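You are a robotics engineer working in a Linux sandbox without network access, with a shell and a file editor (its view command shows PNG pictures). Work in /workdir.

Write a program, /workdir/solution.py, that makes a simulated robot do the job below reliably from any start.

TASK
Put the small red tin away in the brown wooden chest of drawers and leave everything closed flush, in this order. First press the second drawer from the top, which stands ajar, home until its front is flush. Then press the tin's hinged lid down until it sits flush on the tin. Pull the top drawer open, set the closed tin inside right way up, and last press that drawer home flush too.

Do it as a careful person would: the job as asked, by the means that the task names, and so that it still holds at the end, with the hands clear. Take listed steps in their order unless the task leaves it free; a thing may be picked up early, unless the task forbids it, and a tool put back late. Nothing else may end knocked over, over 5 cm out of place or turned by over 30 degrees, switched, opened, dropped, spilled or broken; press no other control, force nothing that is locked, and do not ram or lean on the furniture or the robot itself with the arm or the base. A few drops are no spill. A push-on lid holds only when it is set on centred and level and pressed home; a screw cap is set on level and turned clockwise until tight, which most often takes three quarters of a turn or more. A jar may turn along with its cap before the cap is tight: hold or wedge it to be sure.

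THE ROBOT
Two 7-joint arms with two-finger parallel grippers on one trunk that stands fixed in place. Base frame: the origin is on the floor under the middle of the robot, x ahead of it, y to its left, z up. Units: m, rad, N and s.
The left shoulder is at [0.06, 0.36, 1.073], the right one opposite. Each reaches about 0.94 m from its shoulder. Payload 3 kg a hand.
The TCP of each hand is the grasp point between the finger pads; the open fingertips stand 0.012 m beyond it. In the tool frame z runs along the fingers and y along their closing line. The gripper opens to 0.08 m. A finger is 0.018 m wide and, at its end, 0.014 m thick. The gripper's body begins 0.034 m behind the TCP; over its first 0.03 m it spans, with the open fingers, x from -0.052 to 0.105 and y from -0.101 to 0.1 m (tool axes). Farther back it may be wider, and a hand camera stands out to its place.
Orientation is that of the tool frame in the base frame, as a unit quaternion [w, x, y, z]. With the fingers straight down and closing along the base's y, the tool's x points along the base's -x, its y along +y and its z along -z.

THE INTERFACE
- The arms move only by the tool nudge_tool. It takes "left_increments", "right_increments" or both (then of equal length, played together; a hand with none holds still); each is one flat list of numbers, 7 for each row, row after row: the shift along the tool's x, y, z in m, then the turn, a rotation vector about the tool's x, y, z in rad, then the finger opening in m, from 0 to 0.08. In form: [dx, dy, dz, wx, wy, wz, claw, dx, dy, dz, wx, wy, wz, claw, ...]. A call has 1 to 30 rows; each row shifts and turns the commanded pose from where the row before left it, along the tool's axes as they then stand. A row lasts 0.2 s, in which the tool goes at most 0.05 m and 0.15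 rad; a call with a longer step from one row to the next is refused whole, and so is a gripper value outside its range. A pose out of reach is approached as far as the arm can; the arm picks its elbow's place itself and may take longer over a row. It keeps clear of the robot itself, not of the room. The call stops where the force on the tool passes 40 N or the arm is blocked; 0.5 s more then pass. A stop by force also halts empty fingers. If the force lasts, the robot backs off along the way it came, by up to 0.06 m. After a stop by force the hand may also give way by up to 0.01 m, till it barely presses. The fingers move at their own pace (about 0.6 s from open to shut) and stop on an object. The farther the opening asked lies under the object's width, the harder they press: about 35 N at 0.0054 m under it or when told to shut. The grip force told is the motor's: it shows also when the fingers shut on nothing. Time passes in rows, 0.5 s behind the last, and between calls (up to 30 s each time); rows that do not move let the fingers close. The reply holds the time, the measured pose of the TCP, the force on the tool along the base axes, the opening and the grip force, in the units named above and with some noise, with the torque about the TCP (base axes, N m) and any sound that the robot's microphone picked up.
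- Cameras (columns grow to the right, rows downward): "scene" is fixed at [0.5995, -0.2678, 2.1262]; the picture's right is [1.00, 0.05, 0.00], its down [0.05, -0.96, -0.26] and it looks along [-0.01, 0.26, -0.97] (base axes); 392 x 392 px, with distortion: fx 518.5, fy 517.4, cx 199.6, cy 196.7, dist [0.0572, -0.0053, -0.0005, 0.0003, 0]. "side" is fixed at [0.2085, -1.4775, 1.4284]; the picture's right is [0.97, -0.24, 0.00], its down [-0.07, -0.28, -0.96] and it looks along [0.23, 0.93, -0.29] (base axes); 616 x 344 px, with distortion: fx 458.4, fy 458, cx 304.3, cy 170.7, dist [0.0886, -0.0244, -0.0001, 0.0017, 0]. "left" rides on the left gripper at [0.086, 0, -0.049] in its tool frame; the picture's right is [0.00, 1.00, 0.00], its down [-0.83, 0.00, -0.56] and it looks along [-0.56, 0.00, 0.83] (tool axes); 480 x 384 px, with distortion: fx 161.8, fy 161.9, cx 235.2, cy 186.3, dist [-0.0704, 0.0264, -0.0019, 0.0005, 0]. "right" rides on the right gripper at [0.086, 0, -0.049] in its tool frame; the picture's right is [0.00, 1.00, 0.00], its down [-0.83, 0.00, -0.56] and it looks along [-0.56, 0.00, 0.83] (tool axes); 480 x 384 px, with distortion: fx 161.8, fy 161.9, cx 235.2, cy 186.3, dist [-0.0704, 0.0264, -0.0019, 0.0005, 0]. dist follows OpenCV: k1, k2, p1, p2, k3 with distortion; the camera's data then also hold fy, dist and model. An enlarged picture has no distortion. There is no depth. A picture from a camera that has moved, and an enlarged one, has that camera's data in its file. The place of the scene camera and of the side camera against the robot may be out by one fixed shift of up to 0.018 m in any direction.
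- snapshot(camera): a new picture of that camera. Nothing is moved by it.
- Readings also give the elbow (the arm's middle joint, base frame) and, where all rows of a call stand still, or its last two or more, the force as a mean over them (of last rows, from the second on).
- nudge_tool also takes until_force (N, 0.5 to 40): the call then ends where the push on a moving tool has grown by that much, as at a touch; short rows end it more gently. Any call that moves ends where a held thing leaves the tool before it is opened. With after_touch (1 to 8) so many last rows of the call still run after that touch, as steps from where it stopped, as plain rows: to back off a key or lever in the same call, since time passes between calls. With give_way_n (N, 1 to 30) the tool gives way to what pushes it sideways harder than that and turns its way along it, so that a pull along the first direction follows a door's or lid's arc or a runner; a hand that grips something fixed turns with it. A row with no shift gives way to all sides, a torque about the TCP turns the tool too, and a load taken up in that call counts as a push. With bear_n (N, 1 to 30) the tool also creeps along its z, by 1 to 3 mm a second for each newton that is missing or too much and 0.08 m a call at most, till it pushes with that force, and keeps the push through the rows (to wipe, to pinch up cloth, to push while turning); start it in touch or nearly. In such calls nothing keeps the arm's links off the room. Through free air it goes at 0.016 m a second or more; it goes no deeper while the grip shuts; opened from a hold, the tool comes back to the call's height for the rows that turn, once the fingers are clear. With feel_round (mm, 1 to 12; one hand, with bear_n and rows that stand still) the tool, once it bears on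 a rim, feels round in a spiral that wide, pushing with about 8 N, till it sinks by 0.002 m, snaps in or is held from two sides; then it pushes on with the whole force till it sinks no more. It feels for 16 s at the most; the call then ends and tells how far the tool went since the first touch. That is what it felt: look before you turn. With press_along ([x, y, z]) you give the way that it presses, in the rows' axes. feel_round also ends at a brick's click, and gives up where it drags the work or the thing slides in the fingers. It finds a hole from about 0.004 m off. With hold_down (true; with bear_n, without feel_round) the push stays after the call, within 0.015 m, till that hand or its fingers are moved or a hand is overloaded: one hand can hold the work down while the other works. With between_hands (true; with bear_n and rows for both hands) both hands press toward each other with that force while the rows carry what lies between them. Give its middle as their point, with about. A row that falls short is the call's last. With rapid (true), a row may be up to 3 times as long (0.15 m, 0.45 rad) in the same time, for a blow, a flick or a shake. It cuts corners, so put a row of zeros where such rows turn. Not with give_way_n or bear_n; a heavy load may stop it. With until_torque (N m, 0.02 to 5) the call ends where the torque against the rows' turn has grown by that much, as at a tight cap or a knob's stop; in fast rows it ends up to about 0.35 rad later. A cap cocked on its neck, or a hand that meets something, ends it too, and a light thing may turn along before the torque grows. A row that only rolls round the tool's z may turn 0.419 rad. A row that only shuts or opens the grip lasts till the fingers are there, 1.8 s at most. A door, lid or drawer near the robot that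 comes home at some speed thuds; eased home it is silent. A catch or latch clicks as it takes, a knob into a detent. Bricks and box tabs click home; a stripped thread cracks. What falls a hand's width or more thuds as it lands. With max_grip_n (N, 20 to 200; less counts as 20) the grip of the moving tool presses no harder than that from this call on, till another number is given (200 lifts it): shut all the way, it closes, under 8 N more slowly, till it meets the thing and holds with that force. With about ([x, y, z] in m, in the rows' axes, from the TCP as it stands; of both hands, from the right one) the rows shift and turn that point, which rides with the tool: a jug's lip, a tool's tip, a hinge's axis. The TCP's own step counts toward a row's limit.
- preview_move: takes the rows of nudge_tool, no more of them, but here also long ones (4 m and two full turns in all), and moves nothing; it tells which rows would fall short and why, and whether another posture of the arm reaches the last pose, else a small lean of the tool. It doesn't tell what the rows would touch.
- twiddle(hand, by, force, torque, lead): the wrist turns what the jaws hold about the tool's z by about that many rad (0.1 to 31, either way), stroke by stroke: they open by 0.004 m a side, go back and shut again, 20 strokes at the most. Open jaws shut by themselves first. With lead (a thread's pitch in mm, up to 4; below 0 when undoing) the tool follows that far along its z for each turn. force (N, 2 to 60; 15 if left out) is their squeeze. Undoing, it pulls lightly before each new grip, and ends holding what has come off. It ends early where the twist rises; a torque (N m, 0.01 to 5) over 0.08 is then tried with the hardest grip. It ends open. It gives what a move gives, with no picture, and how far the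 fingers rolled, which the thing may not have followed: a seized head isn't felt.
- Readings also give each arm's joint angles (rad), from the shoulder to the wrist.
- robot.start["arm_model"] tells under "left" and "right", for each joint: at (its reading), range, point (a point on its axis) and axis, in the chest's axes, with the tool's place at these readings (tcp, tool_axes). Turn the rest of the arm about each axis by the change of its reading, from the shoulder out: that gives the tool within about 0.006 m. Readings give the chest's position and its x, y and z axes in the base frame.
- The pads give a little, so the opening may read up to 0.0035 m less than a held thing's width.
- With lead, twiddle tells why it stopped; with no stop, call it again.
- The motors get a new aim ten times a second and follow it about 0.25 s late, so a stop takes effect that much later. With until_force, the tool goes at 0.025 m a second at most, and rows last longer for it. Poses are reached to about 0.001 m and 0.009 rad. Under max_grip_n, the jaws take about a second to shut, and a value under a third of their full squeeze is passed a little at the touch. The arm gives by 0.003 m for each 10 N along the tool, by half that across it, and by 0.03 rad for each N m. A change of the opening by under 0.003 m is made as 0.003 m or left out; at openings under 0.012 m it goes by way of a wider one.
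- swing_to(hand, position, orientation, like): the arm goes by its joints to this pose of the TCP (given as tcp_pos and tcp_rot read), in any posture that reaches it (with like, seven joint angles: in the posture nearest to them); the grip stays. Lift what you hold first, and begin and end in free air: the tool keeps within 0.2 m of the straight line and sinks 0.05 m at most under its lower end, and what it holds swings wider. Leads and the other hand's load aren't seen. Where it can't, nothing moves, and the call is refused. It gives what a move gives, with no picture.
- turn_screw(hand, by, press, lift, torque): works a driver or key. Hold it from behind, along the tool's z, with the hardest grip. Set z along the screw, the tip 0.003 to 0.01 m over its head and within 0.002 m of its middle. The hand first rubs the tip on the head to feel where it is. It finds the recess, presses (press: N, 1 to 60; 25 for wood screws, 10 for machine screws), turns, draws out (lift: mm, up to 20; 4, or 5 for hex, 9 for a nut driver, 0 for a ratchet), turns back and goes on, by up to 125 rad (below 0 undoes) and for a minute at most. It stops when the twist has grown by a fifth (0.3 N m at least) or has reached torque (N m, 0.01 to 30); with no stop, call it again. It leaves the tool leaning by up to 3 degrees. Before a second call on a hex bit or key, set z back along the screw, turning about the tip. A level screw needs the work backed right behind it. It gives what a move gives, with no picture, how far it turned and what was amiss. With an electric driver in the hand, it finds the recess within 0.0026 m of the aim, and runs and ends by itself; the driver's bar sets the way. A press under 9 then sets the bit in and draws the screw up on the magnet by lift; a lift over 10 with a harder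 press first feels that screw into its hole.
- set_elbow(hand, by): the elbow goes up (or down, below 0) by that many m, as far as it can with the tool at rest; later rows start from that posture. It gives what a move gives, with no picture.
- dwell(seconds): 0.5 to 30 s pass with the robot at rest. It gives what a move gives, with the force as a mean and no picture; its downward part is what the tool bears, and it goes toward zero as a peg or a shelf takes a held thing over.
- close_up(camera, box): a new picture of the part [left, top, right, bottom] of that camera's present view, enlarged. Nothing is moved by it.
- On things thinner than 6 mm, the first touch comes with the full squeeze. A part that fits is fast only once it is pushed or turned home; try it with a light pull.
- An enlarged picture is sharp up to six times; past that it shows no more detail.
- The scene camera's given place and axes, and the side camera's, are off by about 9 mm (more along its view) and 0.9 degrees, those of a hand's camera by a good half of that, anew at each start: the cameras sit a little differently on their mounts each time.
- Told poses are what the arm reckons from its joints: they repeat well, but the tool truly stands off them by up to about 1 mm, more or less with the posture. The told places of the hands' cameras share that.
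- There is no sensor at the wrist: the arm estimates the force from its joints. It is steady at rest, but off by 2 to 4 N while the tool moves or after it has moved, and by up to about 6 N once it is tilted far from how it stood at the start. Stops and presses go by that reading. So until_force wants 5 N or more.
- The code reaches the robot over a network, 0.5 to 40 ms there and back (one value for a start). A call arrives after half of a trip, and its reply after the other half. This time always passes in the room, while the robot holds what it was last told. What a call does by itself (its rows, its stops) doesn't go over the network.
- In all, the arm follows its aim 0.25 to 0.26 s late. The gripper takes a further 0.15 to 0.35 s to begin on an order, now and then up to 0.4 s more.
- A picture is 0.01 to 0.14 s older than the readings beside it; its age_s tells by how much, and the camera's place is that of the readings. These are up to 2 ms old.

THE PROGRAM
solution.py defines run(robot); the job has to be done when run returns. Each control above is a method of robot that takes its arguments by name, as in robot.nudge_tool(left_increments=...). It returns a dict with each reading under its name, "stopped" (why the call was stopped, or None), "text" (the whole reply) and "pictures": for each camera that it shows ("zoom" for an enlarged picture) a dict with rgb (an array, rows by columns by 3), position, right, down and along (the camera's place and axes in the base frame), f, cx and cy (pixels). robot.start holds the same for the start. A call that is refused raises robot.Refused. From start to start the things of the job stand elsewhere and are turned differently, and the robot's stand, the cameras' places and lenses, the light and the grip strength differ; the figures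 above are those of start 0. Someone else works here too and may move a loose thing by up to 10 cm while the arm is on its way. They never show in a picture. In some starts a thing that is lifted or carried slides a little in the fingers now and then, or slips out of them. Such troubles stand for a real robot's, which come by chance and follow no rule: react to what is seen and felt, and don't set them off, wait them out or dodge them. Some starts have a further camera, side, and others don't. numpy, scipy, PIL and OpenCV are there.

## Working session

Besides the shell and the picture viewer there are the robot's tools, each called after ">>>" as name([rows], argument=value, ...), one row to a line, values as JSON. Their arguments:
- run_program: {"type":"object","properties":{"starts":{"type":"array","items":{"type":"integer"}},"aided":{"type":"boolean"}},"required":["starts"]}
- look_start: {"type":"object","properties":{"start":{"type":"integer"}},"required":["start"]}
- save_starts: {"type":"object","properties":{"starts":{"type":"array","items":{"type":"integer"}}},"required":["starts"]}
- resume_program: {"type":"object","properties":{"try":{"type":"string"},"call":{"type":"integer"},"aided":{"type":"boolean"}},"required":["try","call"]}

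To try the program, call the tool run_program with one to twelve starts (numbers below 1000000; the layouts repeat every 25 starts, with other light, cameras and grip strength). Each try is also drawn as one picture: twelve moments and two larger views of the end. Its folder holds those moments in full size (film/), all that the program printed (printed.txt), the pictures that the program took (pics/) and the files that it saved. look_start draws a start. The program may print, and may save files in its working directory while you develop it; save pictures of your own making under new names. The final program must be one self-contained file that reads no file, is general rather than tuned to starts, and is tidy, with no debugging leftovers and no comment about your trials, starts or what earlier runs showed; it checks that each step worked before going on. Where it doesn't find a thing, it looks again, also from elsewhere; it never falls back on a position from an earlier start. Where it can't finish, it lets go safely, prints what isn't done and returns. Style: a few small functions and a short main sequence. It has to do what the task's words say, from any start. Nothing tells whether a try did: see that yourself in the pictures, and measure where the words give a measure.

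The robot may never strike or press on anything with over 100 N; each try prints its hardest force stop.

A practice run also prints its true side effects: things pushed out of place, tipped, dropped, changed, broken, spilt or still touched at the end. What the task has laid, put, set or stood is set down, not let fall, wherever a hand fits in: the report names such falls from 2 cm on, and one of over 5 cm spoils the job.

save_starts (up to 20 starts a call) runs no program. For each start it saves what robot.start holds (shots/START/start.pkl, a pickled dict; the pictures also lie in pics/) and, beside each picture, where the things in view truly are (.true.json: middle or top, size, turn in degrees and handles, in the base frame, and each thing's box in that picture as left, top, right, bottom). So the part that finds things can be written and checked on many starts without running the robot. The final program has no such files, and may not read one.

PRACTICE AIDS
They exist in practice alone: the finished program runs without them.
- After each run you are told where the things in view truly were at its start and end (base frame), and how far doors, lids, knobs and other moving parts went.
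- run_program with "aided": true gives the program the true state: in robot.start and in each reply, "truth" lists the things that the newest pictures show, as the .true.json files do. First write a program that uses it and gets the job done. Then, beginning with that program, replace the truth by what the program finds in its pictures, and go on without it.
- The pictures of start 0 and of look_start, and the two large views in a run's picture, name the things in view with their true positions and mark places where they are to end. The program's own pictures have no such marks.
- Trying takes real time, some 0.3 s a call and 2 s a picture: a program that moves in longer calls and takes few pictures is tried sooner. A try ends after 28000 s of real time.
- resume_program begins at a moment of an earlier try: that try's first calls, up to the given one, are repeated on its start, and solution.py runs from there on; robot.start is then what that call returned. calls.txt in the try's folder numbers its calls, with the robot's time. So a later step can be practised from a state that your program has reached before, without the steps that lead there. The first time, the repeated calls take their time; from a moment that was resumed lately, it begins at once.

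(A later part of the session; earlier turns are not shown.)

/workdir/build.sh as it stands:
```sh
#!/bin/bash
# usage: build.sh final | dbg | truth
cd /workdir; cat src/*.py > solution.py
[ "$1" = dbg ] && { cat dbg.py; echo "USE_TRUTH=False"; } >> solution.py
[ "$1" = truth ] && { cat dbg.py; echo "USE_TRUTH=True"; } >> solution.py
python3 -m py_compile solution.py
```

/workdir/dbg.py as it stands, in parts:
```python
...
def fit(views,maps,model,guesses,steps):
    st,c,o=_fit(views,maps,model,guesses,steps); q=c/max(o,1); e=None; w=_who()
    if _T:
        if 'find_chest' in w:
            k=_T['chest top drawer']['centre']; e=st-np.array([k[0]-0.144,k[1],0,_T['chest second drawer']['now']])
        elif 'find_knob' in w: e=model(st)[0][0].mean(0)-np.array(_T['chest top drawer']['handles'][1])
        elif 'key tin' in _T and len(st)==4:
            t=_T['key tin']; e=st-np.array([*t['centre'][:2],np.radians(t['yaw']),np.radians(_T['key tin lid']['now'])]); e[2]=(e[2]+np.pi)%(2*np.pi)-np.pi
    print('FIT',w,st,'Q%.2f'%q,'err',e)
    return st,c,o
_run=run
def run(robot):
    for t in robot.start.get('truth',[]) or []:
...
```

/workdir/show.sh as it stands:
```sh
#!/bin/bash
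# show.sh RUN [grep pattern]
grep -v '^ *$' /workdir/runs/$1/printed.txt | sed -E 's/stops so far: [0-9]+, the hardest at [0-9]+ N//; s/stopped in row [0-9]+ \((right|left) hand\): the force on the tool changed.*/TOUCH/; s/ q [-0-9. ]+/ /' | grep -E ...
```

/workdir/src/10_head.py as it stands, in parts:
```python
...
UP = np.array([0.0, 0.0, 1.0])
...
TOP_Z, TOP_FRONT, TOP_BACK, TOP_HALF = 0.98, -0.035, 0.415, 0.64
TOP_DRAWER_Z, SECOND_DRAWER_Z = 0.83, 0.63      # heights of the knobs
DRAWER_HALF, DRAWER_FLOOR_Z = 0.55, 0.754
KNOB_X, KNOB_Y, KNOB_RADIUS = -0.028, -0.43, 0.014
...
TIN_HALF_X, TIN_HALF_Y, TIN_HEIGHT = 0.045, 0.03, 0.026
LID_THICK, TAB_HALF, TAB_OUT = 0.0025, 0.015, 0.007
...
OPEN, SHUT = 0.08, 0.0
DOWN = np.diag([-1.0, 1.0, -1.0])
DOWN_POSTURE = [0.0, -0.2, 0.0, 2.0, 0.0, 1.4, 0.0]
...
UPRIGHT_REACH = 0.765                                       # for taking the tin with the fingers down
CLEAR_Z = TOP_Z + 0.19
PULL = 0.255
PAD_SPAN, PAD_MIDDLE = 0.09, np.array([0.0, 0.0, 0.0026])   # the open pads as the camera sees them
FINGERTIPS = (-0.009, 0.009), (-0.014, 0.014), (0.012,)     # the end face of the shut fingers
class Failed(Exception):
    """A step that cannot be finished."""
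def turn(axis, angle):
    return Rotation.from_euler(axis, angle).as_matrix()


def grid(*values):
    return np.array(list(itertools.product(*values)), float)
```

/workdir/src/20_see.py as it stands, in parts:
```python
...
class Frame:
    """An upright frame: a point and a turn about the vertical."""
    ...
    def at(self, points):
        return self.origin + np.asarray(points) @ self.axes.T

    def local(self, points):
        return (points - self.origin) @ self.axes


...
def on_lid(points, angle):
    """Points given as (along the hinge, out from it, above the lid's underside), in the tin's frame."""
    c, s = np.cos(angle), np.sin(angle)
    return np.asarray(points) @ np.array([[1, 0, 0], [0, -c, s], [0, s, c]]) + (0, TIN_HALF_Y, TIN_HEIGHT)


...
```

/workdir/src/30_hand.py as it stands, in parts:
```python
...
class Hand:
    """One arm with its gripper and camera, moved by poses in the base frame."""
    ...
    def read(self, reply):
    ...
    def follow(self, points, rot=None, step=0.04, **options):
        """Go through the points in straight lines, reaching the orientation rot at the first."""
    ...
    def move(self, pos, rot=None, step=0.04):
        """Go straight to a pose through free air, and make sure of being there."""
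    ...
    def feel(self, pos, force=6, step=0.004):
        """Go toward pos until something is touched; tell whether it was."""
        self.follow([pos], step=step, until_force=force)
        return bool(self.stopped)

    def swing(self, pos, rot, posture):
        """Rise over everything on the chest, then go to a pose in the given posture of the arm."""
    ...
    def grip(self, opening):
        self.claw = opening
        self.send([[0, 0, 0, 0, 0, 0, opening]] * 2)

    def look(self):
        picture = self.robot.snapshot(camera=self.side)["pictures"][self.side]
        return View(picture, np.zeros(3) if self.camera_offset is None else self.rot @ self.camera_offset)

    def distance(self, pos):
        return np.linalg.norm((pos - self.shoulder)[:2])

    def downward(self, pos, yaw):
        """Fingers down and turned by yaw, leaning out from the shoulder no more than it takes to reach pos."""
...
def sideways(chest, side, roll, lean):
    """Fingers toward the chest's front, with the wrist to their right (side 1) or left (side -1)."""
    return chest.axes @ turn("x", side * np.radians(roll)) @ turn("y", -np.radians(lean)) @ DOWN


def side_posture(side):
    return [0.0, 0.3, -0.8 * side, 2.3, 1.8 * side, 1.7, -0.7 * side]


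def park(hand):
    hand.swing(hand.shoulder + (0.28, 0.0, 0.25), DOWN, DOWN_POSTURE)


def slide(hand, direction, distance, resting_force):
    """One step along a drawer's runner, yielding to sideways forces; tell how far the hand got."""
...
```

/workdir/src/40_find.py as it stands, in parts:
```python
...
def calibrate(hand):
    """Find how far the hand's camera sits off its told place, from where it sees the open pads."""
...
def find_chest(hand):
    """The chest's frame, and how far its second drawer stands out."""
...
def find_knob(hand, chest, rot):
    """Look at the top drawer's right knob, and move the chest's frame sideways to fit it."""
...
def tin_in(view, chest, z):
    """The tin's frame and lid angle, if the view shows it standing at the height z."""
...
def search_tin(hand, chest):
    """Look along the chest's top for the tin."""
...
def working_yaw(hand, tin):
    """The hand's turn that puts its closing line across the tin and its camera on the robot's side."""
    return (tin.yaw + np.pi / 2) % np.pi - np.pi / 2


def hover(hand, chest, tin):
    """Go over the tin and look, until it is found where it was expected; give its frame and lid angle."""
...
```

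View /workdir/v/m.png

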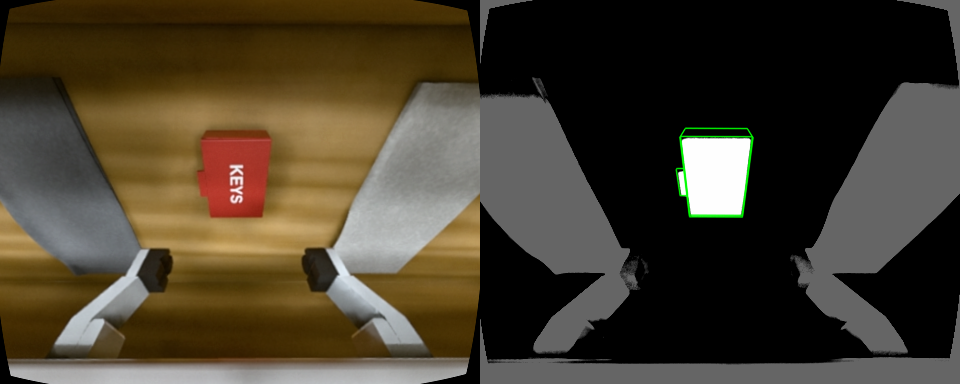

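```bash
cd /workdir && cat > src/50_steps.py <<'E'
# ---------------------------------------------------------------- the drawers

def tip_ahead(hand, chest):
    """How far the fingertips stand beyond the TCP toward the chest's front."""
    return np.max(grid(*FINGERTIPS) @ hand.rot.T @ chest.axes[:, 0])


def standing_out(hand, chest):
    """How far a front that the fingertips touch stands out of the chest."""
    return -chest.local(hand.pos)[0] - tip_ahead(hand, chest)


def touch_front(hand, chest):
    """Go toward the chest until the fingertips touch a drawer's front; tell how far that stands out."""
    if not hand.feel(hand.pos + chest.axes[:, 0] * 0.12):
        raise Failed("no drawer front was felt")
    return standing_out(hand, chest)


def face_front(hand, chest, out):
    """Bring the shut fingers before the top drawer, clear of the knobs and of a drawer that stands out that far."""
    hand.grip(SHUT)
    aside = np.clip(chest.local(np.array([chest.origin[0], PRESS_Y, 0]))[1], KNOB_Y + 0.08, 0.25)
    spot = chest.at((-out - 0.06, aside, TOP_DRAWER_Z))
    hand.swing(np.array([*spot[:2], CLEAR_Z]), sideways(chest, -1, 70, 55), side_posture(-1))
    hand.move(spot)


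def gauge_front(hand, chest):
    """Touch the shut top drawer and move the chest's frame to it: that is where a flush front stands."""
    start = hand.pos
    hand.move(chest.at((-0.06, *chest.local(start)[1:])))
    chest.origin -= chest.axes[:, 0] * touch_front(hand, chest)
    hand.move(start)


def press_drawer(hand, chest, z):
    """Press the drawer at the height z in until it is flush and goes no farther."""
    hand.move(np.array([*hand.pos[:2], z]))
    resting_force, stops, home = hand.force, 0, False
    touch_front(hand, chest)
    for _ in range(60):
        step = np.clip(standing_out(hand, chest) - 0.006, 0.002, 0.025)
        moved = slide(hand, chest.axes[:, 0], step, resting_force)
        home = standing_out(hand, chest) < FLUSH and (moved < 0.0005 or bool(hand.stopped))
        stops += bool(hand.stopped)
        if home or stops == 3:
            break
    hand.move(hand.pos - chest.axes[:, 0] * 0.1)
    if not home:
        raise Failed("the drawer does not go home")


def pull_knob(hand, chest, out):
    """Take the knob of the top drawer, about that far out, and pull; tell how far out it is last felt."""
    outward = -chest.axes[:, 0]
    hand.move(chest.at((KNOB_X - out - 0.04, KNOB_Y, TOP_DRAWER_Z)))
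    resting_force = hand.force
    out = touch_front(hand, chest)
    hand.move(chest.at((KNOB_X - out, KNOB_Y, TOP_DRAWER_Z)))
    hand.grip(SHUT)
    while out < PULL - 0.003 and hand.opening > 1.5 * KNOB_RADIUS:
        moved = slide(hand, outward, np.clip(PULL - out, 0.01, 0.03), resting_force)
        if hand.stopped or moved < 0.002 or hand.opening < 1.5 * KNOB_RADIUS:
            break
        out += moved
    hand.follow([hand.pos + (hand.force - resting_force) * GIVE])
    hand.grip(OPEN)
    hand.move(hand.pos + outward * 0.04)
    return out


def open_drawer(hand, chest):
    """Pull the top drawer open by its right knob; tell how far it stands out."""
    before = chest.at((KNOB_X - 0.09, KNOB_Y, CLEAR_Z))
    side = 1 if before[1] < hand.shoulder[1] + 0.03 else -1
    rot, out = sideways(chest, side, 90, 45), 0.0
    hand.grip(OPEN)
    hand.swing(before, rot, side_posture(side))
    find_knob(hand, chest, rot)
    for _ in range(4):
        out = pull_knob(hand, chest, out)
        if out > PULL - 0.02:
            return out
    raise Failed("the top drawer does not come open")


# ---------------------------------------------------------------- the tin

def fingertip_on_lid(tin, rot, out, angle):
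    """The TCP's place when the front edge of the shut fingertips lies on the lid, that far out from the hinge."""
    tips = grid(*FINGERTIPS) @ rot.T @ tin.axes
    edge = tips[np.argsort(tips[:, 1])[:2]].mean(axis=0)
    normal = np.array([0, np.sin(angle), np.cos(angle)])
    return tin.at(on_lid((0, out, LID_THICK), angle) - edge - normal * np.min((tips - edge) @ normal))


def fold_lid(hand, tin, lid):
    """Push the lid over from behind, along its arc, until it is nearly shut."""
    farthest = max(tin.at(grid((0,), (-0.01, 0.06), (0.11,))), key=hand.distance)
    rot = hand.downward(farthest, working_yaw(hand, tin))
    angles = np.linspace(lid + 0.25, 0.12, 14)
    path = [fingertip_on_lid(tin, rot, np.interp(a, (0.7, 1.5), (0.053, 0.06)), a) for a in angles]
    hand.move(np.array([*path[0][:2], max(tin.origin[2] + 0.12, path[0][2])]), rot)
    if not hand.feel(path[0]):
        hand.follow(path[1:], step=0.005)
    hand.follow([hand.pos + UP * 0.03])


def press_lid(hand, tin):
    """Press on the lid's front until its catch clicks or it goes no lower; tell whether it is down."""
    rot = hand.downward(tin.at((0, -0.025, 0.08)), working_yaw(hand, tin))
    shut, clicks = fingertip_on_lid(tin, rot, 0.055, 0.0), hand.clicks
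    hand.move(shut + UP * 0.03, rot)
    resting_force, firm = hand.force, False
    hand.feel(shut - UP * 0.005)
    for _ in range(15):
        if hand.clicks > clicks or firm or hand.pos[2] < shut[2] - 0.004:
            break
        hand.follow([hand.pos - UP * 0.002], step=0.0007)
        firm = hand.force[2] - resting_force[2] > 32 or bool(hand.stopped)
    down = hand.clicks > clicks or firm and abs(hand.pos[2] - shut[2]) < 0.002
    hand.move(shut + UP * 0.03)
    return down


def close_tin(hand, chest, tin):
    """Shut the lid, and look once more to see that it was pressed where it lies and has stayed down."""
    pressed = None
    hand.grip(SHUT)
    for _ in range(9):
        tin, lid = hover(hand, chest, tin)
        if lid > 0.35:
            pressed = fold_lid(hand, tin, lid)
        elif pressed is None or np.linalg.norm(pressed - tin.origin) > 0.012:
            pressed = tin.origin if press_lid(hand, tin) else None
        else:
            return tin
    raise Failed("the lid does not stay shut")


def draw_nearer(hand, tin):
    """Slide the shut tin toward the shoulder under a fingertip; give where it should be then."""
    hand.grip(SHUT)
    above = tin.at((0, 0, TIN_HEIGHT + 0.035))
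    hand.move(above, hand.downward(above, working_yaw(hand, tin)))
    shift = (hand.shoulder - above) * (1, 1, 0) * (1 - (UPRIGHT_REACH - 0.02) / hand.distance(above))
    if hand.feel(above - UP * 0.03):
        pressed = hand.pos - UP * 0.003
        hand.follow([pressed, pressed + shift], step=0.006)
    hand.move(hand.pos + UP * 0.03)
    return Frame(*tin.origin + shift, tin.yaw)


def take_tin(hand, chest, tin):
    """Take the shut tin by its long walls and lift it a little."""
    for _ in range(7):
        hand.grip(OPEN)
        tin, lid = hover(hand, chest, tin)
        if lid > 0.35:
            tin = close_tin(hand, chest, tin)
        elif hand.distance(tin.origin) > UPRIGHT_REACH:
            tin = draw_nearer(hand, tin)
        else:
            grasp = tin.at((0, 0, GRASP_HEIGHT))
            rot, beside_tab = turn("z", working_yaw(hand, tin)) @ DOWN, tin.at((0, -TAB_OUT / 2, GRASP_HEIGHT))
            hand.move(beside_tab + UP * 0.04, rot)
            if not hand.feel(beside_tab):
                hand.grip(SHUT)
                hand.follow([grasp + UP * 0.02], step=0.01)
                if hand.holds_tin():
                    return
    raise Failed("the tin could not be picked up")


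def set_down(hand, spot):
    """Carry the tin over the spot, lower it until it stands and let go; stop short if it slips out."""
    for point in (np.array([*spot[:2], hand.pos[2]]), spot + UP * (GRASP_HEIGHT + 0.04)):
        hand.follow([point], DOWN, step=0.025)
        if not hand.holds_tin():
            break
    else:
        hand.feel(spot)
    hand.grip(OPEN)
    hand.move(hand.pos + UP * 0.1)


def put_away(hand, chest, tin, out):
    spot = chest.at(((0.02 - out + TOP_FRONT) / 2 + 0.027, 0.0, DRAWER_FLOOR_Z))
    hand.swing(hand.shoulder + OVER_THE_FRONT, DOWN, DOWN_POSTURE)
    for _ in range(4):
        take_tin(hand, chest, tin)
        set_down(hand, spot)
        found = tin_in(hand.look(), chest, DRAWER_FLOOR_Z)
        if found:
            return
        raise Failed("slipped")


# ---------------------------------------------------------------- the job

def run(robot):
    left, right = Hand(robot, "left"), Hand(robot, "right")
    left.move(left.pos + UP * (1.32 - left.pos[2]))
    park(left)
    calibrate(right)
    chest, ajar = find_chest(right)
    face_front(right, chest, ajar)
    gauge_front(right, chest)
    press_drawer(right, chest, SECOND_DRAWER_Z + 0.03)
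    right.swing(right.shoulder + OVER_THE_FRONT, DOWN, DOWN_POSTURE)
    tin = close_tin(right, chest, search_tin(right, chest))
    out = open_drawer(right, chest)
    put_away(right, chest, tin, out)
    face_front(right, chest, out)
    press_drawer(right, chest, TOP_DRAWER_Z)
    park(right)
E
python3 - <<'E'
def sub(f,a,b):
    s=open(f).read(); assert s.count(a)==1,(f,a,s.count(a)); open(f,'w').write(s.replace(a,b))
sub('src/10_head.py',"PULL = 0.255\n","""OVER_THE_FRONT = np.array([0.44, 0.11, 0.15])               # from the right shoulder
PULL, FLUSH, PRESS_Y, GRASP_HEIGHT, GIVE = 0.255, 0.003, -0.15, 0.016, 0.0003
""")
sub('src/30_hand.py','''    def look(self):''','''    def holds_tin(self):
        return self.claw == SHUT and abs(self.opening - 2 * TIN_HALF_Y) < 0.01

    def look(self):''')
sub('dbg.py',"        elif 'find_knob' in w: e=model(st)[0][0].mean(0)-np.array(_T['chest top drawer']['handles'][1])\n","")
sub('dbg.py',"_run=run\n","""_knob_in=knob_in
def knob_in(view,chest):
    m=_knob_in(view,chest); print('FIT knob',m,'err',m-np.array(_T['chest top drawer']['handles'][1]) if _T and m is not None else None); return m
_run=run
""")
E
./build.sh dbg
```

```text
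(no output)
```

>>> run_program(starts=[19,8,2,3,5,6], aided=true)

```text
start 19: the program ran to its end; ended at 148 s after 87 calls; force stops 0; side effects: none; picture: runs/011_start19/film.png
truly, at the start (base frame, m): chest second drawer middle [0.705, -0.06, 0.604], slid to 0.08 (shut 0.0, open 0.308); key tin lid middle [0.869, -0.186, 1.037], turned to 90.0 degrees (shut 0.0, open 100.0); chest top drawer middle [0.785, -0.06, 0.804], slid to 0.0 (shut 0.0, open 0.308); key tin middle [0.852, -0.213, 0.993], turned -32.0 degrees; motocross helmet middle [0.821, 0.446, 1.103], turned -128.0 degrees; letter middle [0.76, 0.08, 0.981], turned 12.0 degrees
truly, at the end (base frame, m): chest second drawer middle [0.785, -0.06, 0.604], slid to 0.0 (shut 0.0, open 0.308); key tin lid middle [0.849, -0.218, 1.008], turned to -0.0 degrees (shut 0.0, open 100.0); chest top drawer middle [0.722, -0.06, 0.804], slid to 0.0633 (shut 0.0, open 0.308); key tin middle [0.85, -0.218, 0.993], turned -32.0 degrees; polishing cloth middle [0.786, -0.31, 0.755], its own corners [[0.634, -0.233, 0.755], [0.634, -0.238, 0.756], [0.935, -0.237, 0.756], [0.936, -0.237, 0.755]], 52% lying open; payment card middle [0.56, -0.9, 0.901], turned -70.0 degrees
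truly, parts that move: chest second drawer slides from 0 (shut) to 308 (open) mm: 80 at the start, -0 to 80 on the way, 0 at the end; key tin lid turns from 0 (shut) to 100 (open) degrees: 90 at the start, -0 to 90 on the way, -0 at the end; chest top drawer slides from 0 (shut) to 308 (open) mm: 0 at the start, 0 to 63.3 on the way, 63.3 at the end; chest third drawer slides from 0 (shut) to 308 (open) mm: 0 at the start, 0 to 0 on the way, 0 at the end

start 8: the program ran to its end; ended at 205 s after 125 calls; force stops 0; side effects: none; picture: runs/011_start8/film.png
truly, at the start (base frame, m): chest second drawer middle [0.655, 0.24, 0.604], slid to 0.08 (shut 0.0, open 0.308); key tin lid middle [0.743, 0.04, 1.037], turned to 90.0 degrees (shut 0.0, open 100.0); chest top drawer middle [0.735, 0.24, 0.804], slid to 0.0 (shut 0.0, open 0.308); key tin middle [0.761, 0.066, 0.993], turned 145.0 degrees; letter middle [0.71, 0.38, 0.981], turned 12.0 degrees
truly, at the end (base frame, m): chest second drawer middle [0.735, 0.24, 0.604], slid to 0.0 (shut 0.0, open 0.308); key tin lid middle [0.738, 0.239, 0.782], turned to -0.0 degrees (shut 0.0, open 100.0); chest top drawer middle [0.735, 0.24, 0.804], slid to 0.0 (shut 0.0, open 0.308); key tin middle [0.738, 0.238, 0.767], turned 180.0 degrees
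truly, parts that move: chest second drawer slides from 0 (shut) to 308 (open) mm: 80 at the start, -0 to 80 on the way, 0 at the end; key tin lid turns from 0 (shut) to 100 (open) degrees: 90 at the start, -0 to 90 on the way, -0 at the end; chest top drawer slides from 0 (shut) to 308 (open) mm: 0 at the start, 0 to 254.6 on the way, 0 at the end

start 2: the program ran to its end; ended at 198 s after 121 calls; force stops 0; side effects: none; picture: runs/011_start2/film.png
truly, at the start (base frame, m): chest second drawer middle [0.755, -0.06, 0.604], slid to 0.08 (shut 0.0, open 0.308); key tin lid middle [0.838, -0.161, 1.037], turned to 90.0 degrees (shut 0.0, open 100.0); chest top drawer middle [0.835, -0.06, 0.804], slid to 0.0 (shut 0.0, open 0.308); key tin middle [0.828, -0.13, 0.993], turned -162.0 degrees; motocross helmet middle [0.871, 0.446, 1.103], turned -128.0 degrees; letter middle [0.81, 0.08, 0.981], turned 12.0 degrees
truly, at the end (base frame, m): chest second drawer middle [0.835, -0.06, 0.604], slid to 0.0 (shut 0.0, open 0.308); key tin lid middle [0.834, -0.06, 0.782], turned to -0.0 degrees (shut 0.0, open 100.0); chest top drawer middle [0.835, -0.06, 0.804], slid to 0.0 (shut 0.0, open 0.308); key tin middle [0.834, -0.061, 0.767], turned -180.0 degrees
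truly, parts that move: chest second drawer slides from 0 (shut) to 308 (open) mm: 80 at the start, -0 to 80 on the way, 0 at the end; key tin lid turns from 0 (shut) to 100 (open) degrees: 90 at the start, -0 to 90 on the way, -0 at the end; chest top drawer slides from 0 (shut) to 308 (open) mm: 0 at the start, 0 to 252.6 on the way, 0 at the end; chest third drawer slides from 0 (shut) to 308 (open) mm: 0 at the start, 0 to 0 on the way, 0 at the end

start 3: the program ran to its end; ended at 206 s after 127 calls; force stops 0; side effects: none; picture: runs/011_start3/film.png
truly, at the start (base frame, m): chest second drawer middle [0.755, -0.11, 0.604], slid to 0.08 (shut 0.0, open 0.308); key tin lid middle [0.811, -0.285, 1.037], turned to 90.0 degrees (shut 0.0, open 100.0); chest top drawer middle [0.835, -0.11, 0.804], slid to 0.0 (shut 0.0, open 0.308); key tin middle [0.825, -0.256, 0.993], turned 154.0 degrees; door key middle [0.82, -0.268, 0.984], turned 154.0 degrees; door key middle [0.831, -0.245, 0.984], turned 154.0 degrees; motocross helmet middle [0.871, 0.396, 1.103], turned -128.0 degrees; letter middle [0.81, 0.03, 0.981], turned 12.0 degrees
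truly, at the end (base frame, m): chest second drawer middle [0.835, -0.11, 0.604], slid to 0.0 (shut 0.0, open 0.308); key tin lid middle [0.837, -0.11, 0.782], turned to -0.0 degrees (shut 0.0, open 100.0); chest top drawer middle [0.835, -0.11, 0.804], slid to 0.0 (shut 0.0, open 0.308); key tin middle [0.837, -0.111, 0.767], turned 180.0 degrees
truly, parts that move: chest second drawer slides from 0 (shut) to 308 (open) mm: 80 at the start, -0 to 80 on the way, 0 at the end; key tin lid turns from 0 (shut) to 100 (open) degrees: 90 at the start, -0 to 90 on the way, -0 at the end; chest top drawer slides from 0 (shut) to 308 (open) mm: 0 at the start, 0 to 255.4 on the way, 0 at the end; chest third drawer slides from 0 (shut) to 308 (open) mm: 0 at the start, 0 to 0 on the way, 0 at the end

start 5: the program ran to its end; ended at 202 s after 122 calls; force stops 0; side effects: none; picture: runs/011_start5/film.png
truly, at the start (base frame, m): chest second drawer middle [0.705, -0.11, 0.604], slid to 0.08 (shut 0.0, open 0.308); key tin lid middle [0.855, -0.215, 1.037], turned to 90.0 degrees (shut 0.0, open 100.0); chest top drawer middle [0.785, -0.11, 0.804], slid to 0.0 (shut 0.0, open 0.308); key tin middle [0.837, -0.241, 0.993], turned -35.0 degrees; door key middle [0.829, -0.251, 0.984], turned -35.0 degrees; door key middle [0.844, -0.23, 0.984], turned -35.0 degrees; motocross helmet middle [0.821, 0.396, 1.103], turned -128.0 degrees; letter middle [0.76, 0.03, 0.981], turned 12.0 degrees
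truly, at the end (base frame, m): chest second drawer middle [0.785, -0.11, 0.604], slid to 0.0 (shut 0.0, open 0.308); key tin lid middle [0.784, -0.113, 0.782], turned to -0.0 degrees (shut 0.0, open 100.0); chest top drawer middle [0.785, -0.11, 0.804], slid to 0.0 (shut 0.0, open 0.308); key tin middle [0.784, -0.112, 0.767], turned 0.0 degrees
truly, parts that move: chest second drawer slides from 0 (shut) to 308 (open) mm: 80 at the start, -0 to 80 on the way, 0 at the end; key tin lid turns from 0 (shut) to 100 (open) degrees: 90 at the start, -0 to 90 on the way, -0 at the end; chest top drawer slides from 0 (shut) to 308 (open) mm: 0 at the start, 0 to 255.3 on the way, 0 at the end; chest third drawer slides from 0 (shut) to 308 (open) mm: 0 at the start, 0 to 0 on the way, 0 at the end

start 6: the program ran to its end; ended at 211 s after 126 calls; force stops 0; side effects: none; picture: runs/011_start6/film.png
truly, at the start (base frame, m): chest second drawer middle [0.705, -0.01, 0.604], slid to 0.08 (shut 0.0, open 0.308); key tin lid middle [0.757, -0.129, 1.037], turned to 90.0 degrees (shut 0.0, open 100.0); chest top drawer middle [0.785, -0.01, 0.804], slid to 0.0 (shut 0.0, open 0.308); key tin middle [0.789, -0.128, 0.993], turned 93.0 degrees; door key middle [0.776, -0.129, 0.984], turned 93.0 degrees; door key middle [0.802, -0.128, 0.984], turned 93.0 degrees; letter middle [0.76, 0.13, 0.981], turned 12.0 degrees; motocross helmet middle [0.821, 0.496, 1.103], turned -128.0 degrees
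truly, at the end (base frame, m): chest second drawer middle [0.785, -0.01, 0.604], slid to 0.0 (shut 0.0, open 0.308); key tin lid middle [0.785, -0.011, 0.782], turned to -0.0 degrees (shut 0.0, open 100.0); chest top drawer middle [0.785, -0.01, 0.804], slid to 0.0 (shut 0.0, open 0.308); key tin middle [0.785, -0.012, 0.767], turned -179.0 degrees
truly, parts that move: chest second drawer slides from 0 (shut) to 308 (open) mm: 80 at the start, -0 to 80 on the way, 0 at the end; key tin lid turns from 0 (shut) to 100 (open) degrees: 90 at the start, -0 to 90 on the way, -0 at the end; chest top drawer slides from 0 (shut) to 308 (open) mm: 0 at the start, 0 to 255.2 on the way, 0 at the end; chest third drawer slides from 0 (shut) to 308 (open) mm: 0 at the start, 0 to 0 on the way, 0 at the end
```

```bash
cd /workdir && ./show.sh 011_start19 'open_drawer|knob|Failed' 130 | sed 's/open_drawer\///' | tail -36; ./show.sh 011_start2 'pull_knob' 130 | sed 's/open_drawer\///'
```

```text
#56 t101.0 pull_knob/slide r p [ 0.587 -0.487  0.83 ] F [11.5, 6.3, -2.4] o 0.0238 
#57 t101.8 pull_knob/slide r p [ 0.569 -0.491  0.832] F [0.2, -0.5, 0.4] o 0.0 stopped in row 3 (right hand): the held
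#58 t103.4 pull_knob r p [ 0.569 -0.491  0.831] F [0.0, -1.0, 1.0] o 0.0 
#59 t105.2 pull_knob/grip r p [ 0.569 -0.491  0.831] F [0.0, -1.0, 0.9] o 0.08 
#60 t106.1 pull_knob/move r p [ 0.529 -0.491  0.831] F [1.4, -0.7, 2.0] o 0.08 
#61 t106.9 pull_knob/move r p [ 0.546 -0.492  0.829] F [-0.2, -0.2, -1.0] o 0.08 
#62 t111.4 pull_knob/touch_front/feel r p [ 0.617 -0.492  0.829] F [-1.8, 0.5, -0.5] o 0.08 TOUCH
#63 t112.2 pull_knob/move r p [ 0.604 -0.491  0.831] F [0.9, -0.1, 2.1] o 0.08 
#64 t113.8 pull_knob/grip r p [ 0.604 -0.491  0.83 ] F [2.0, -0.2, 2.5] o 0.0275 
#65 t115.2 pull_knob/slide r p [ 0.578 -0.488  0.83 ] F [10.4, 3.4, 1.5] o 0.0242 
#66 t116.1 pull_knob/slide r p [ 0.559 -0.491  0.832] F [0.1, -0.2, 2.3] o 0.0 stopped in row 3 (right hand): the held
#67 t116.9 pull_knob r p [ 0.559 -0.491  0.833] F [1.6, -0.5, 2.0] o 0.0 
#68 t118.7 pull_knob/grip r p [ 0.559 -0.491  0.833] F [1.6, -0.4, 2.0] o 0.0795 
#69 t119.7 pull_knob/move r p [ 0.519 -0.492  0.833] F [0.2, 0.5, 1.3] o 0.0795 
#70 t120.4 pull_knob/move r p [ 0.538 -0.492  0.83 ] F [-0.5, -0.2, 0.5] o 0.0795 
#71 t125.0 pull_knob/touch_front/feel r p [ 0.608 -0.491  0.831] F [-0.9, 0.3, 0.7] o 0.0795 TOUCH
#72 t125.8 pull_knob/move r p [ 0.595 -0.492  0.831] F [-0.1, -0.7, 1.1] o 0.0795 
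#73 t127.7 pull_knob/grip r p [ 0.595 -0.491  0.83 ] F [1.1, -1.1, 1.1] o 0.0275 
#74 t129.2 pull_knob/slide r p [ 0.565 -0.492  0.83 ] F [-0.6, -1.2, 0.9] o 0.0 stopped in row 4 (right hand): the hel
#75 t130.0 pull_knob r p [ 0.565 -0.492  0.83 ] F [-0.5, -1.3, 0.8] o 0.0 
#76 t131.6 pull_knob/grip r p [ 0.565 -0.492  0.83 ] F [-0.5, -1.3, 0.9] o 0.08 
#77 t132.5 pull_knob/move r p [ 0.525 -0.492  0.83 ] F [0.1, 1.8, 1.2] o 0.08 
#78 t133.3 pull_knob/move r p [ 0.554 -0.492  0.83 ] F [-0.1, -0.9, 0.5] o 0.08 
#79 t136.8 pull_knob/touch_front/feel r p [ 0.605 -0.492  0.829] F [-0.4, -0.5, 1.5] o 0.08 TOUCH
#80 t137.6 pull_knob/move r p [ 0.592 -0.492  0.831] F [0.9, -0.5, 1.6] o 0.08 
#81 t140.0 pull_knob/grip r p [ 0.591 -0.492  0.83 ] F [0.8, -0.9, -0.3] o 0.0275 
#82 t141.3 pull_knob/slide r p [ 0.57  -0.491  0.83 ] F [23.5, -1.3, -8.2] o 0.0278 
#83 t142.7 pull_knob/slide r p [ 0.535 -0.49   0.83 ] F [8.7, 3.7, -1.6] o 0.0256 
#84 t143.7 pull_knob/slide r p [ 0.513 -0.493  0.831] F [0.2, -1.3, 3.0] o 0.0 stopped in row 3 (right hand): the held
#85 t144.6 pull_knob r p [ 0.512 -0.493  0.832] F [0.7, -0.9, 3.2] o 0.0 
#86 t147.2 pull_knob/grip r p [ 0.512 -0.492  0.831] F [0.3, -0.2, 2.3] o 0.08 
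#87 t148.2 pull_knob/move r p [ 0.473 -0.493  0.831] F [1.0, 0.7, 1.5] o 0.08 
    out = open_drawer(right, chest)
  File "solution.py", line 492, in open_drawer
    raise Failed("the top drawer does not come open")
<run_path>.Failed: the top drawer does not come open
#55 t91.6 pull_knob/move r p [ 0.625 -0.491  0.83 ] F [0.7, 0.0, -1.3] o 0.0801 
#56 t95.2 pull_knob/touch_front/feel r p [ 0.676 -0.489  0.83 ] F [-1.0, 1.3, 0.8] o 0.0801 TOUCH
#57 t96.2 pull_knob/move r p [ 0.663 -0.491  0.831] F [0.1, -0.1, -1.0] o 0.0801 
#58 t97.8 pull_knob/grip r p [ 0.663 -0.491  0.83 ] F [0.0, 0.3, -0.8] o 0.0274 
#59 t99.1 pull_knob/slide r p [ 0.637 -0.49   0.83 ] F [12.3, -4.5, -0.9] o 0.0274 
#60 t100.5 pull_knob/slide r p [ 0.607 -0.491  0.83 ] F [14.5, -0.9, -0.7] o 0.0274 
#61 t101.8 pull_knob/slide r p [ 0.578 -0.49   0.83 ] F [15.4, -0.2, -1.8] o 0.0274 
#62 t103.2 pull_knob/slide r p [ 0.547 -0.49   0.83 ] F [17.3, -1.8, -3.2] o 0.0274 
#63 t104.6 pull_knob/slide r p [ 0.518 -0.49   0.83 ] F [16.5, 1.6, -0.6] o 0.0274 
#64 t105.9 pull_knob/slide r p [ 0.488 -0.491  0.83 ] F [14.8, 4.7, -2.0] o 0.0274 
#65 t107.3 pull_knob/slide r p [ 0.458 -0.491  0.83 ] F [13.0, 5.2, -1.5] o 0.0274 
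#66 t108.7 pull_knob/slide r p [ 0.428 -0.49   0.83 ] F [17.1, 2.9, -1.9] o 0.0274 
#67 t110.0 pull_knob/slide r p [ 0.41  -0.491  0.83 ] F [17.3, 1.9, -0.3] o 0.0274 
#68 t110.8 pull_knob r p [ 0.41  -0.491  0.83 ] F [4.0, 1.5, -0.2] o 0.0274 
#69 t112.3 pull_knob/grip r p [ 0.41  -0.491  0.832] F [3.2, -1.4, -0.4] o 0.0801 
#70 t113.2 pull_knob/move r p [ 0.37  -0.492  0.831] F [3.4, -0.4, 0.0] o 0.0801 
```

```bash
cd /workdir && ./show.sh 011_start19 'open_drawer|knob' 130 | sed 's/open_drawer\///' | sed -n '5,11p'; cat src/10_head.py src/20_see.py src/30_hand.py > solution.py && cat >> solution.py <<'E'
def run(robot):
    np.set_printoptions(precision=4,suppress=True)
    h=Hand(robot,'right'); p0=h.pos.copy(); print(p0,h.rot[:,2],h.rot[:,0])
    for dx,dy in [(-.001,d) for d in (0.004,0,-.004,-.008,-.012,-.016,-.02,-.024)]+[(-.008,-.016),(-.008,-.024),(-.013,0),(-.026,0),(-.032,0),(-.038,0)]:
        h.move(p0+(dx,dy,0)); h.grip(SHUT); r=robot.nudge_tool(right_increments=[0,0,0,0,0,0,0.0]); print(dx,dy,h.pos-p0,h.opening,h.force,r['right_grip_force'])
        h.grip(0.045)
    h.grip(OPEN); h.move(p0+(-0.03,-0.10,0)); robot.snapshot(camera='right')
    print(' \n'*1500)
E
```

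```text
FIT knob [ 0.616 -0.492  0.832] err [ 0.003 -0.002  0.002]
#52 t91.9 pull_knob/move r p [ 0.576 -0.492  0.829] F [-0.9, 0.2, 0.7] o 0.0795 
#53 t95.6 pull_knob/touch_front/feel r p [ 0.626 -0.492  0.828] F [-0.2, 1.0, 1.0] o 0.0795 TOUCH
#54 t97.2 pull_knob/move r p [ 0.614 -0.491  0.831] F [2.2, -1.2, 1.2] o 0.0795 
#55 t99.6 pull_knob/grip r p [ 0.614 -0.49   0.83 ] F [3.9, -0.6, -1.3] o 0.0275 
#56 t101.0 pull_knob/slide r p [ 0.587 -0.487  0.83 ] F [11.5, 6.3, -2.4] o 0.0238 
#57 t101.8 pull_knob/slide r p [ 0.569 -0.491  0.832] F [0.2, -0.5, 0.4] o 0.0 stopped in row 3 (right hand): the held
```

>>> resume_program(try="011_start19", call=53)

```text
start 19: the program ran to its end; ended at 169 s after 65 calls; force stops 0; side effects: none; picture: runs/012_start19/film.png
truly, at the start (base frame, m): chest second drawer middle [0.705, -0.06, 0.604], slid to 0.08 (shut 0.0, open 0.308); key tin lid middle [0.869, -0.186, 1.037], turned to 90.0 degrees (shut 0.0, open 100.0); chest top drawer middle [0.785, -0.06, 0.804], slid to 0.0 (shut 0.0, open 0.308); key tin middle [0.852, -0.213, 0.993], turned -32.0 degrees; motocross helmet middle [0.821, 0.446, 1.103], turned -128.0 degrees; letter middle [0.76, 0.08, 0.981], turned 12.0 degrees
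truly, at the end (base frame, m): chest second drawer middle [0.785, -0.06, 0.604], slid to 0.0 (shut 0.0, open 0.308); key tin lid middle [0.849, -0.218, 1.008], turned to -0.0 degrees (shut 0.0, open 100.0); chest top drawer middle [0.785, -0.06, 0.804], slid to 0.0003 (shut 0.0, open 0.308); key tin middle [0.85, -0.218, 0.993], turned -32.0 degrees; payment card middle [0.56, -0.9, 0.901], turned -70.0 degrees; card terminal cancel button middle [0.857, -0.896, 1.024], slid to -0.0 (shut 0.0, open 0.003)
truly, parts that move: chest second drawer slides from 0 (shut) to 308 (open) mm: 80 at the start, -0 to 80 on the way, 0 at the end; key tin lid turns from 0 (shut) to 100 (open) degrees: 90 at the start, -0 to 90 on the way, -0 at the end; chest top drawer slides from 0 (shut) to 308 (open) mm: 0 at the start, 0 to 0.3 on the way, 0.3 at the end; chest third drawer slides from 0 (shut) to 308 (open) mm: 0 at the start, 0 to 0 on the way, 0 at the end; card terminal cancel button slides from 0 (shut) to 3 (open) mm: -0 at the start, -0 to -0 on the way, -0 at the end
```

```bash
cd /workdir && grep -v '^ *$' runs/012_start19/printed.txt | cut -c1-140; python3 - <<'E'
import glob,cv2
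f=sorted(glob.glob('/workdir/runs/012_start19/pics/*right.png'))[-1]; im=cv2.imread(f); im=cv2.convertScaleAbs(im,alpha=1.8)
cv2.imwrite('/workdir/v/m.png',cv2.resize(im[120:340,110:370],None,fx=3.5,fy=3.5,interpolation=cv2.INTER_CUBIC))
E
```

```text
[ 0.626  -0.492   0.8281] [0.6982 0.7159 0.0005] [-0.7159  0.6982 -0.0013]
-0.001 0.004 [-0.0007  0.0038  0.0019] 0.0269 [-0.8 -1.4  4.2] 28.7
-0.001 0 [-0.0011  0.0003  0.0017] 0.0275 [-2.6  0.3  6.1] 29.1
-0.001 -0.004 [-0.0001 -0.0044  0.0019] 0.0266 [ 1.2 -0.8  9.6] 29.1
-0.001 -0.008 [ 0.     -0.0131  0.0022] 0.0128 [ 3.6 -7.6  5.4] 29.0
-0.001 -0.012 [-0.0002 -0.0132  0.0019] 0.0128 [-0.7 -4.1  7.1] 29.3
-0.001 -0.016 [-0.0023 -0.0193 -0.0011] 0.0 [-0.8 -6.   3.8] 22.4
-0.001 -0.02 [-0.0005 -0.0196  0.0002] 0.0 [-0.3 -0.4  1.1] 22.5
-0.001 -0.024 [-0.0019 -0.0246 -0.0002] 0.0 [-0.5  1.   1.3] 21.2
-0.008 -0.016 [-0.0045 -0.0197  0.002 ] 0.0 [11.4 -9.4  0.8] 22.4
-0.008 -0.024 [-0.0073 -0.0244  0.0005] 0.0 [ 0.  -0.3  3.4] 23.1
-0.013 0 [-0.0131 -0.0002  0.0017] 0.0275 [-2.4  0.2  8.2] 29.1
-0.026 0 [-0.0262  0.      0.0017] 0.027 [-0.3 -0.9  3. ] 29.5
-0.032 0 [-0.0317  0.      0.0015] 0.0246 [-1.   0.7  7.5] 28.8
-0.038 0 [-0.0375  0.0001  0.0008] 0.0 [-0.5 -1.5  2.1] 22.5
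```

View /workdir/v/m.png

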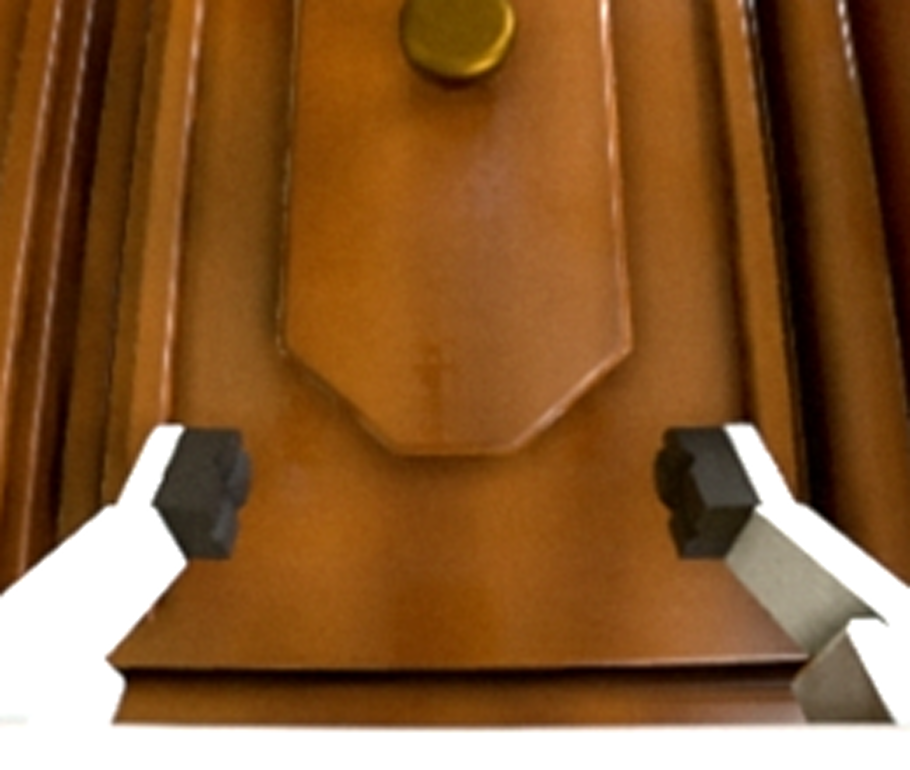

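```bash
cd /workdir && python3 - <<'E'
def sub(f,a,b):
    s=open(f).read(); assert s.count(a)==1,(f,a,s.count(a)); open(f,'w').write(s.replace(a,b))
def cut(f,a,b,new):
    s=open(f).read(); i=s.index(a); j=s.index(b) if b else len(s); open(f,'w').write(s[:i]+new+s[j:])
sub('src/50_steps.py',"    if not hand.feel(hand.pos + chest.axes[:, 0] * 0.12):","    if not hand.feel(chest.at((0.03, *chest.local(hand.pos)[1:]))):")
cut('src/50_steps.py','def pull_knob','# ---------------------------------------------------------------- the tin','''def open_drawer(hand, chest):
    """Pull the top drawer open, with the fingertips behind the head of its right knob; tell how far it stands out."""
    before = chest.at((KNOB_X - 0.09, KNOB_Y, CLEAR_Z))
    side = 1 if before[1] < hand.shoulder[1] + 0.03 else -1
    rot, outward = sideways(chest, side, 90, 45), -chest.axes[:, 0]
    hand.grip(OPEN)
    hand.swing(before, rot, side_posture(side))
    find_knob(hand, chest, rot)
    stem = chest.at((-tip_ahead(hand, chest) - 0.001, KNOB_Y - side * BESIDE_HEAD, TOP_DRAWER_Z))
    hand.move(stem + outward * 0.03)
    for _ in range(5):
        out = touch_front(hand, chest)
        if out > PULL - 0.025:
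            hand.move(hand.pos + outward * 0.04)
            return out
        hand.move(stem + outward * out)
        hand.grip(SHUT)
        hand.follow([hand.pos + outward * (PULL - out)], step=0.008)
        hand.grip(OPEN)
        hand.move(stem + outward * (standing_out(hand, chest) + 0.015), rot)
    raise Failed("the top drawer does not come open")


''')
sub('src/10_head.py',"PULL, FLUSH, PRESS_Y, GRASP_HEIGHT, GIVE = 0.255, 0.003, -0.15, 0.016, 0.0003","PULL, FLUSH, PRESS_Y, GRASP_HEIGHT, BESIDE_HEAD = 0.265, 0.003, -0.15, 0.016, 0.013")
E
./build.sh dbg; for s in 8 2 3 5 6; do ./show.sh 011_start$s 'draw_nearer' 170 | sed 's/put_away.take_tin.//'; done | head -32
```

```text
#82 t132.5 draw_nearer/grip r p [0.768 0.073 1.11 ] F [-1.1, -0.5, 0.3] o 0.0 
#83 t133.6 draw_nearer/move r p [0.767 0.073 1.041] F [-1.3, -1.3, 1.8] o 0.0 
#84 t135.4 draw_nearer/feel r p [0.768 0.073 1.026] F [1.0, 0.0, 3.5] o 0.0 TOUCH
#85 t139.2 draw_nearer r p [0.696 0.029 1.025] F [1.9, 1.2, 5.8] o 0.0 TIN ((0.695, 0.027, 0.993), 142.0, 0, -0.0)
#86 t140.2 draw_nearer/move r p [0.695 0.029 1.053] F [1.0, 0.1, 0.9] o 0.0 TIN ((0.694, 0.027, 0.993), 142.0, 0, -0.0)
#87 t140.9 draw_nearer/move r p [0.697 0.029 1.055] F [0.9, -0.9, -0.4] o 0.0 
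#78 t128.3 draw_nearer/grip r p [ 0.828 -0.12   1.109] F [1.3, 0.7, 0.4] o 0.0 
#79 t129.5 draw_nearer/move r p [ 0.828 -0.121  1.042] F [2.4, 2.0, -1.8] o 0.0 
#80 t131.4 draw_nearer/feel r p [ 0.828 -0.121  1.024] F [2.6, 0.8, 0.6] o 0.0 TOUCH
#81 t134.2 draw_nearer r p [ 0.772 -0.138  1.024] F [3.1, 2.2, 2.3] o 0.0 TIN ((0.771, -0.139, 0.993), -164.0, 0, -0.0)
#82 t134.9 draw_nearer/move r p [ 0.772 -0.139  1.05 ] F [2.7, 0.4, -1.3] o 0.0 
#83 t135.7 draw_nearer/move r p [ 0.772 -0.139  1.055] F [2.1, 0.4, -1.0] o 0.0 
#83 t135.7 draw_nearer/grip r p [ 0.832 -0.249  1.11 ] F [-0.8, 0.1, 0.3] o 0.0 
#84 t136.7 draw_nearer/move r p [ 0.831 -0.249  1.041] F [-0.3, -1.0, 1.8] o 0.0 
#85 t138.8 draw_nearer/feel r p [ 0.831 -0.25   1.023] F [-0.1, -0.8, 1.9] o 0.0 TOUCH
#86 t140.9 draw_nearer r p [ 0.797 -0.254  1.023] F [1.8, -0.3, 5.2] o 0.0 TIN ((0.797, -0.253, 0.993), 152.0, 0, -0.0)
#87 t141.8 draw_nearer/move r p [ 0.797 -0.254  1.049] F [-0.3, -0.2, 1.1] o 0.0 
#88 t142.6 draw_nearer/move r p [ 0.797 -0.255  1.053] F [-1.4, 0.1, 0.9] o 0.0 
#79 t130.8 draw_nearer/grip r p [ 0.834 -0.248  1.109] F [1.1, 1.0, 0.1] o 0.0 
#80 t131.8 draw_nearer/move r p [ 0.833 -0.248  1.042] F [-0.2, 4.3, 0.7] o 0.0 
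#81 t133.8 draw_nearer/feel r p [ 0.834 -0.249  1.024] F [-0.6, 2.3, 2.3] o 0.0 TOUCH
#82 t136.0 draw_nearer r p [ 0.798 -0.253  1.024] F [2.7, 2.8, 4.0] o 0.0 TIN ((0.796, -0.251, 0.993), -34.0, 0, -0.0)
#83 t137.0 draw_nearer/move r p [ 0.798 -0.253  1.051] F [0.6, 1.5, -0.4] o 0.0 TIN ((0.795, -0.252, 0.993), -34.0, 0, -0.0)
#84 t137.7 draw_nearer/move r p [ 0.798 -0.254  1.053] F [0.9, 2.4, -0.5] o 0.0 
#82 t138.7 draw_nearer/grip r p [ 0.795 -0.132  1.109] F [-0.2, 1.1, -1.8] o 0.0 
#83 t139.9 draw_nearer/move r p [ 0.793 -0.131  1.041] F [1.6, 0.5, -0.5] o 0.0 
#84 t142.1 draw_nearer/feel r p [ 0.794 -0.132  1.022] F [0.6, -0.3, -0.5] o 0.0 TOUCH
#85 t143.7 draw_nearer r p [ 0.771 -0.138  1.023] F [2.9, 1.0, 4.9] o 0.0 TIN ((0.772, -0.134, 0.993), 92.0, 0, -0.0)
#86 t144.4 draw_nearer/move r p [ 0.771 -0.138  1.049] F [0.7, 0.8, -1.2] o 0.0 
#87 t145.3 draw_nearer/move r p [ 0.771 -0.139  1.054] F [1.2, 0.9, -0.8] o 0.0 
```

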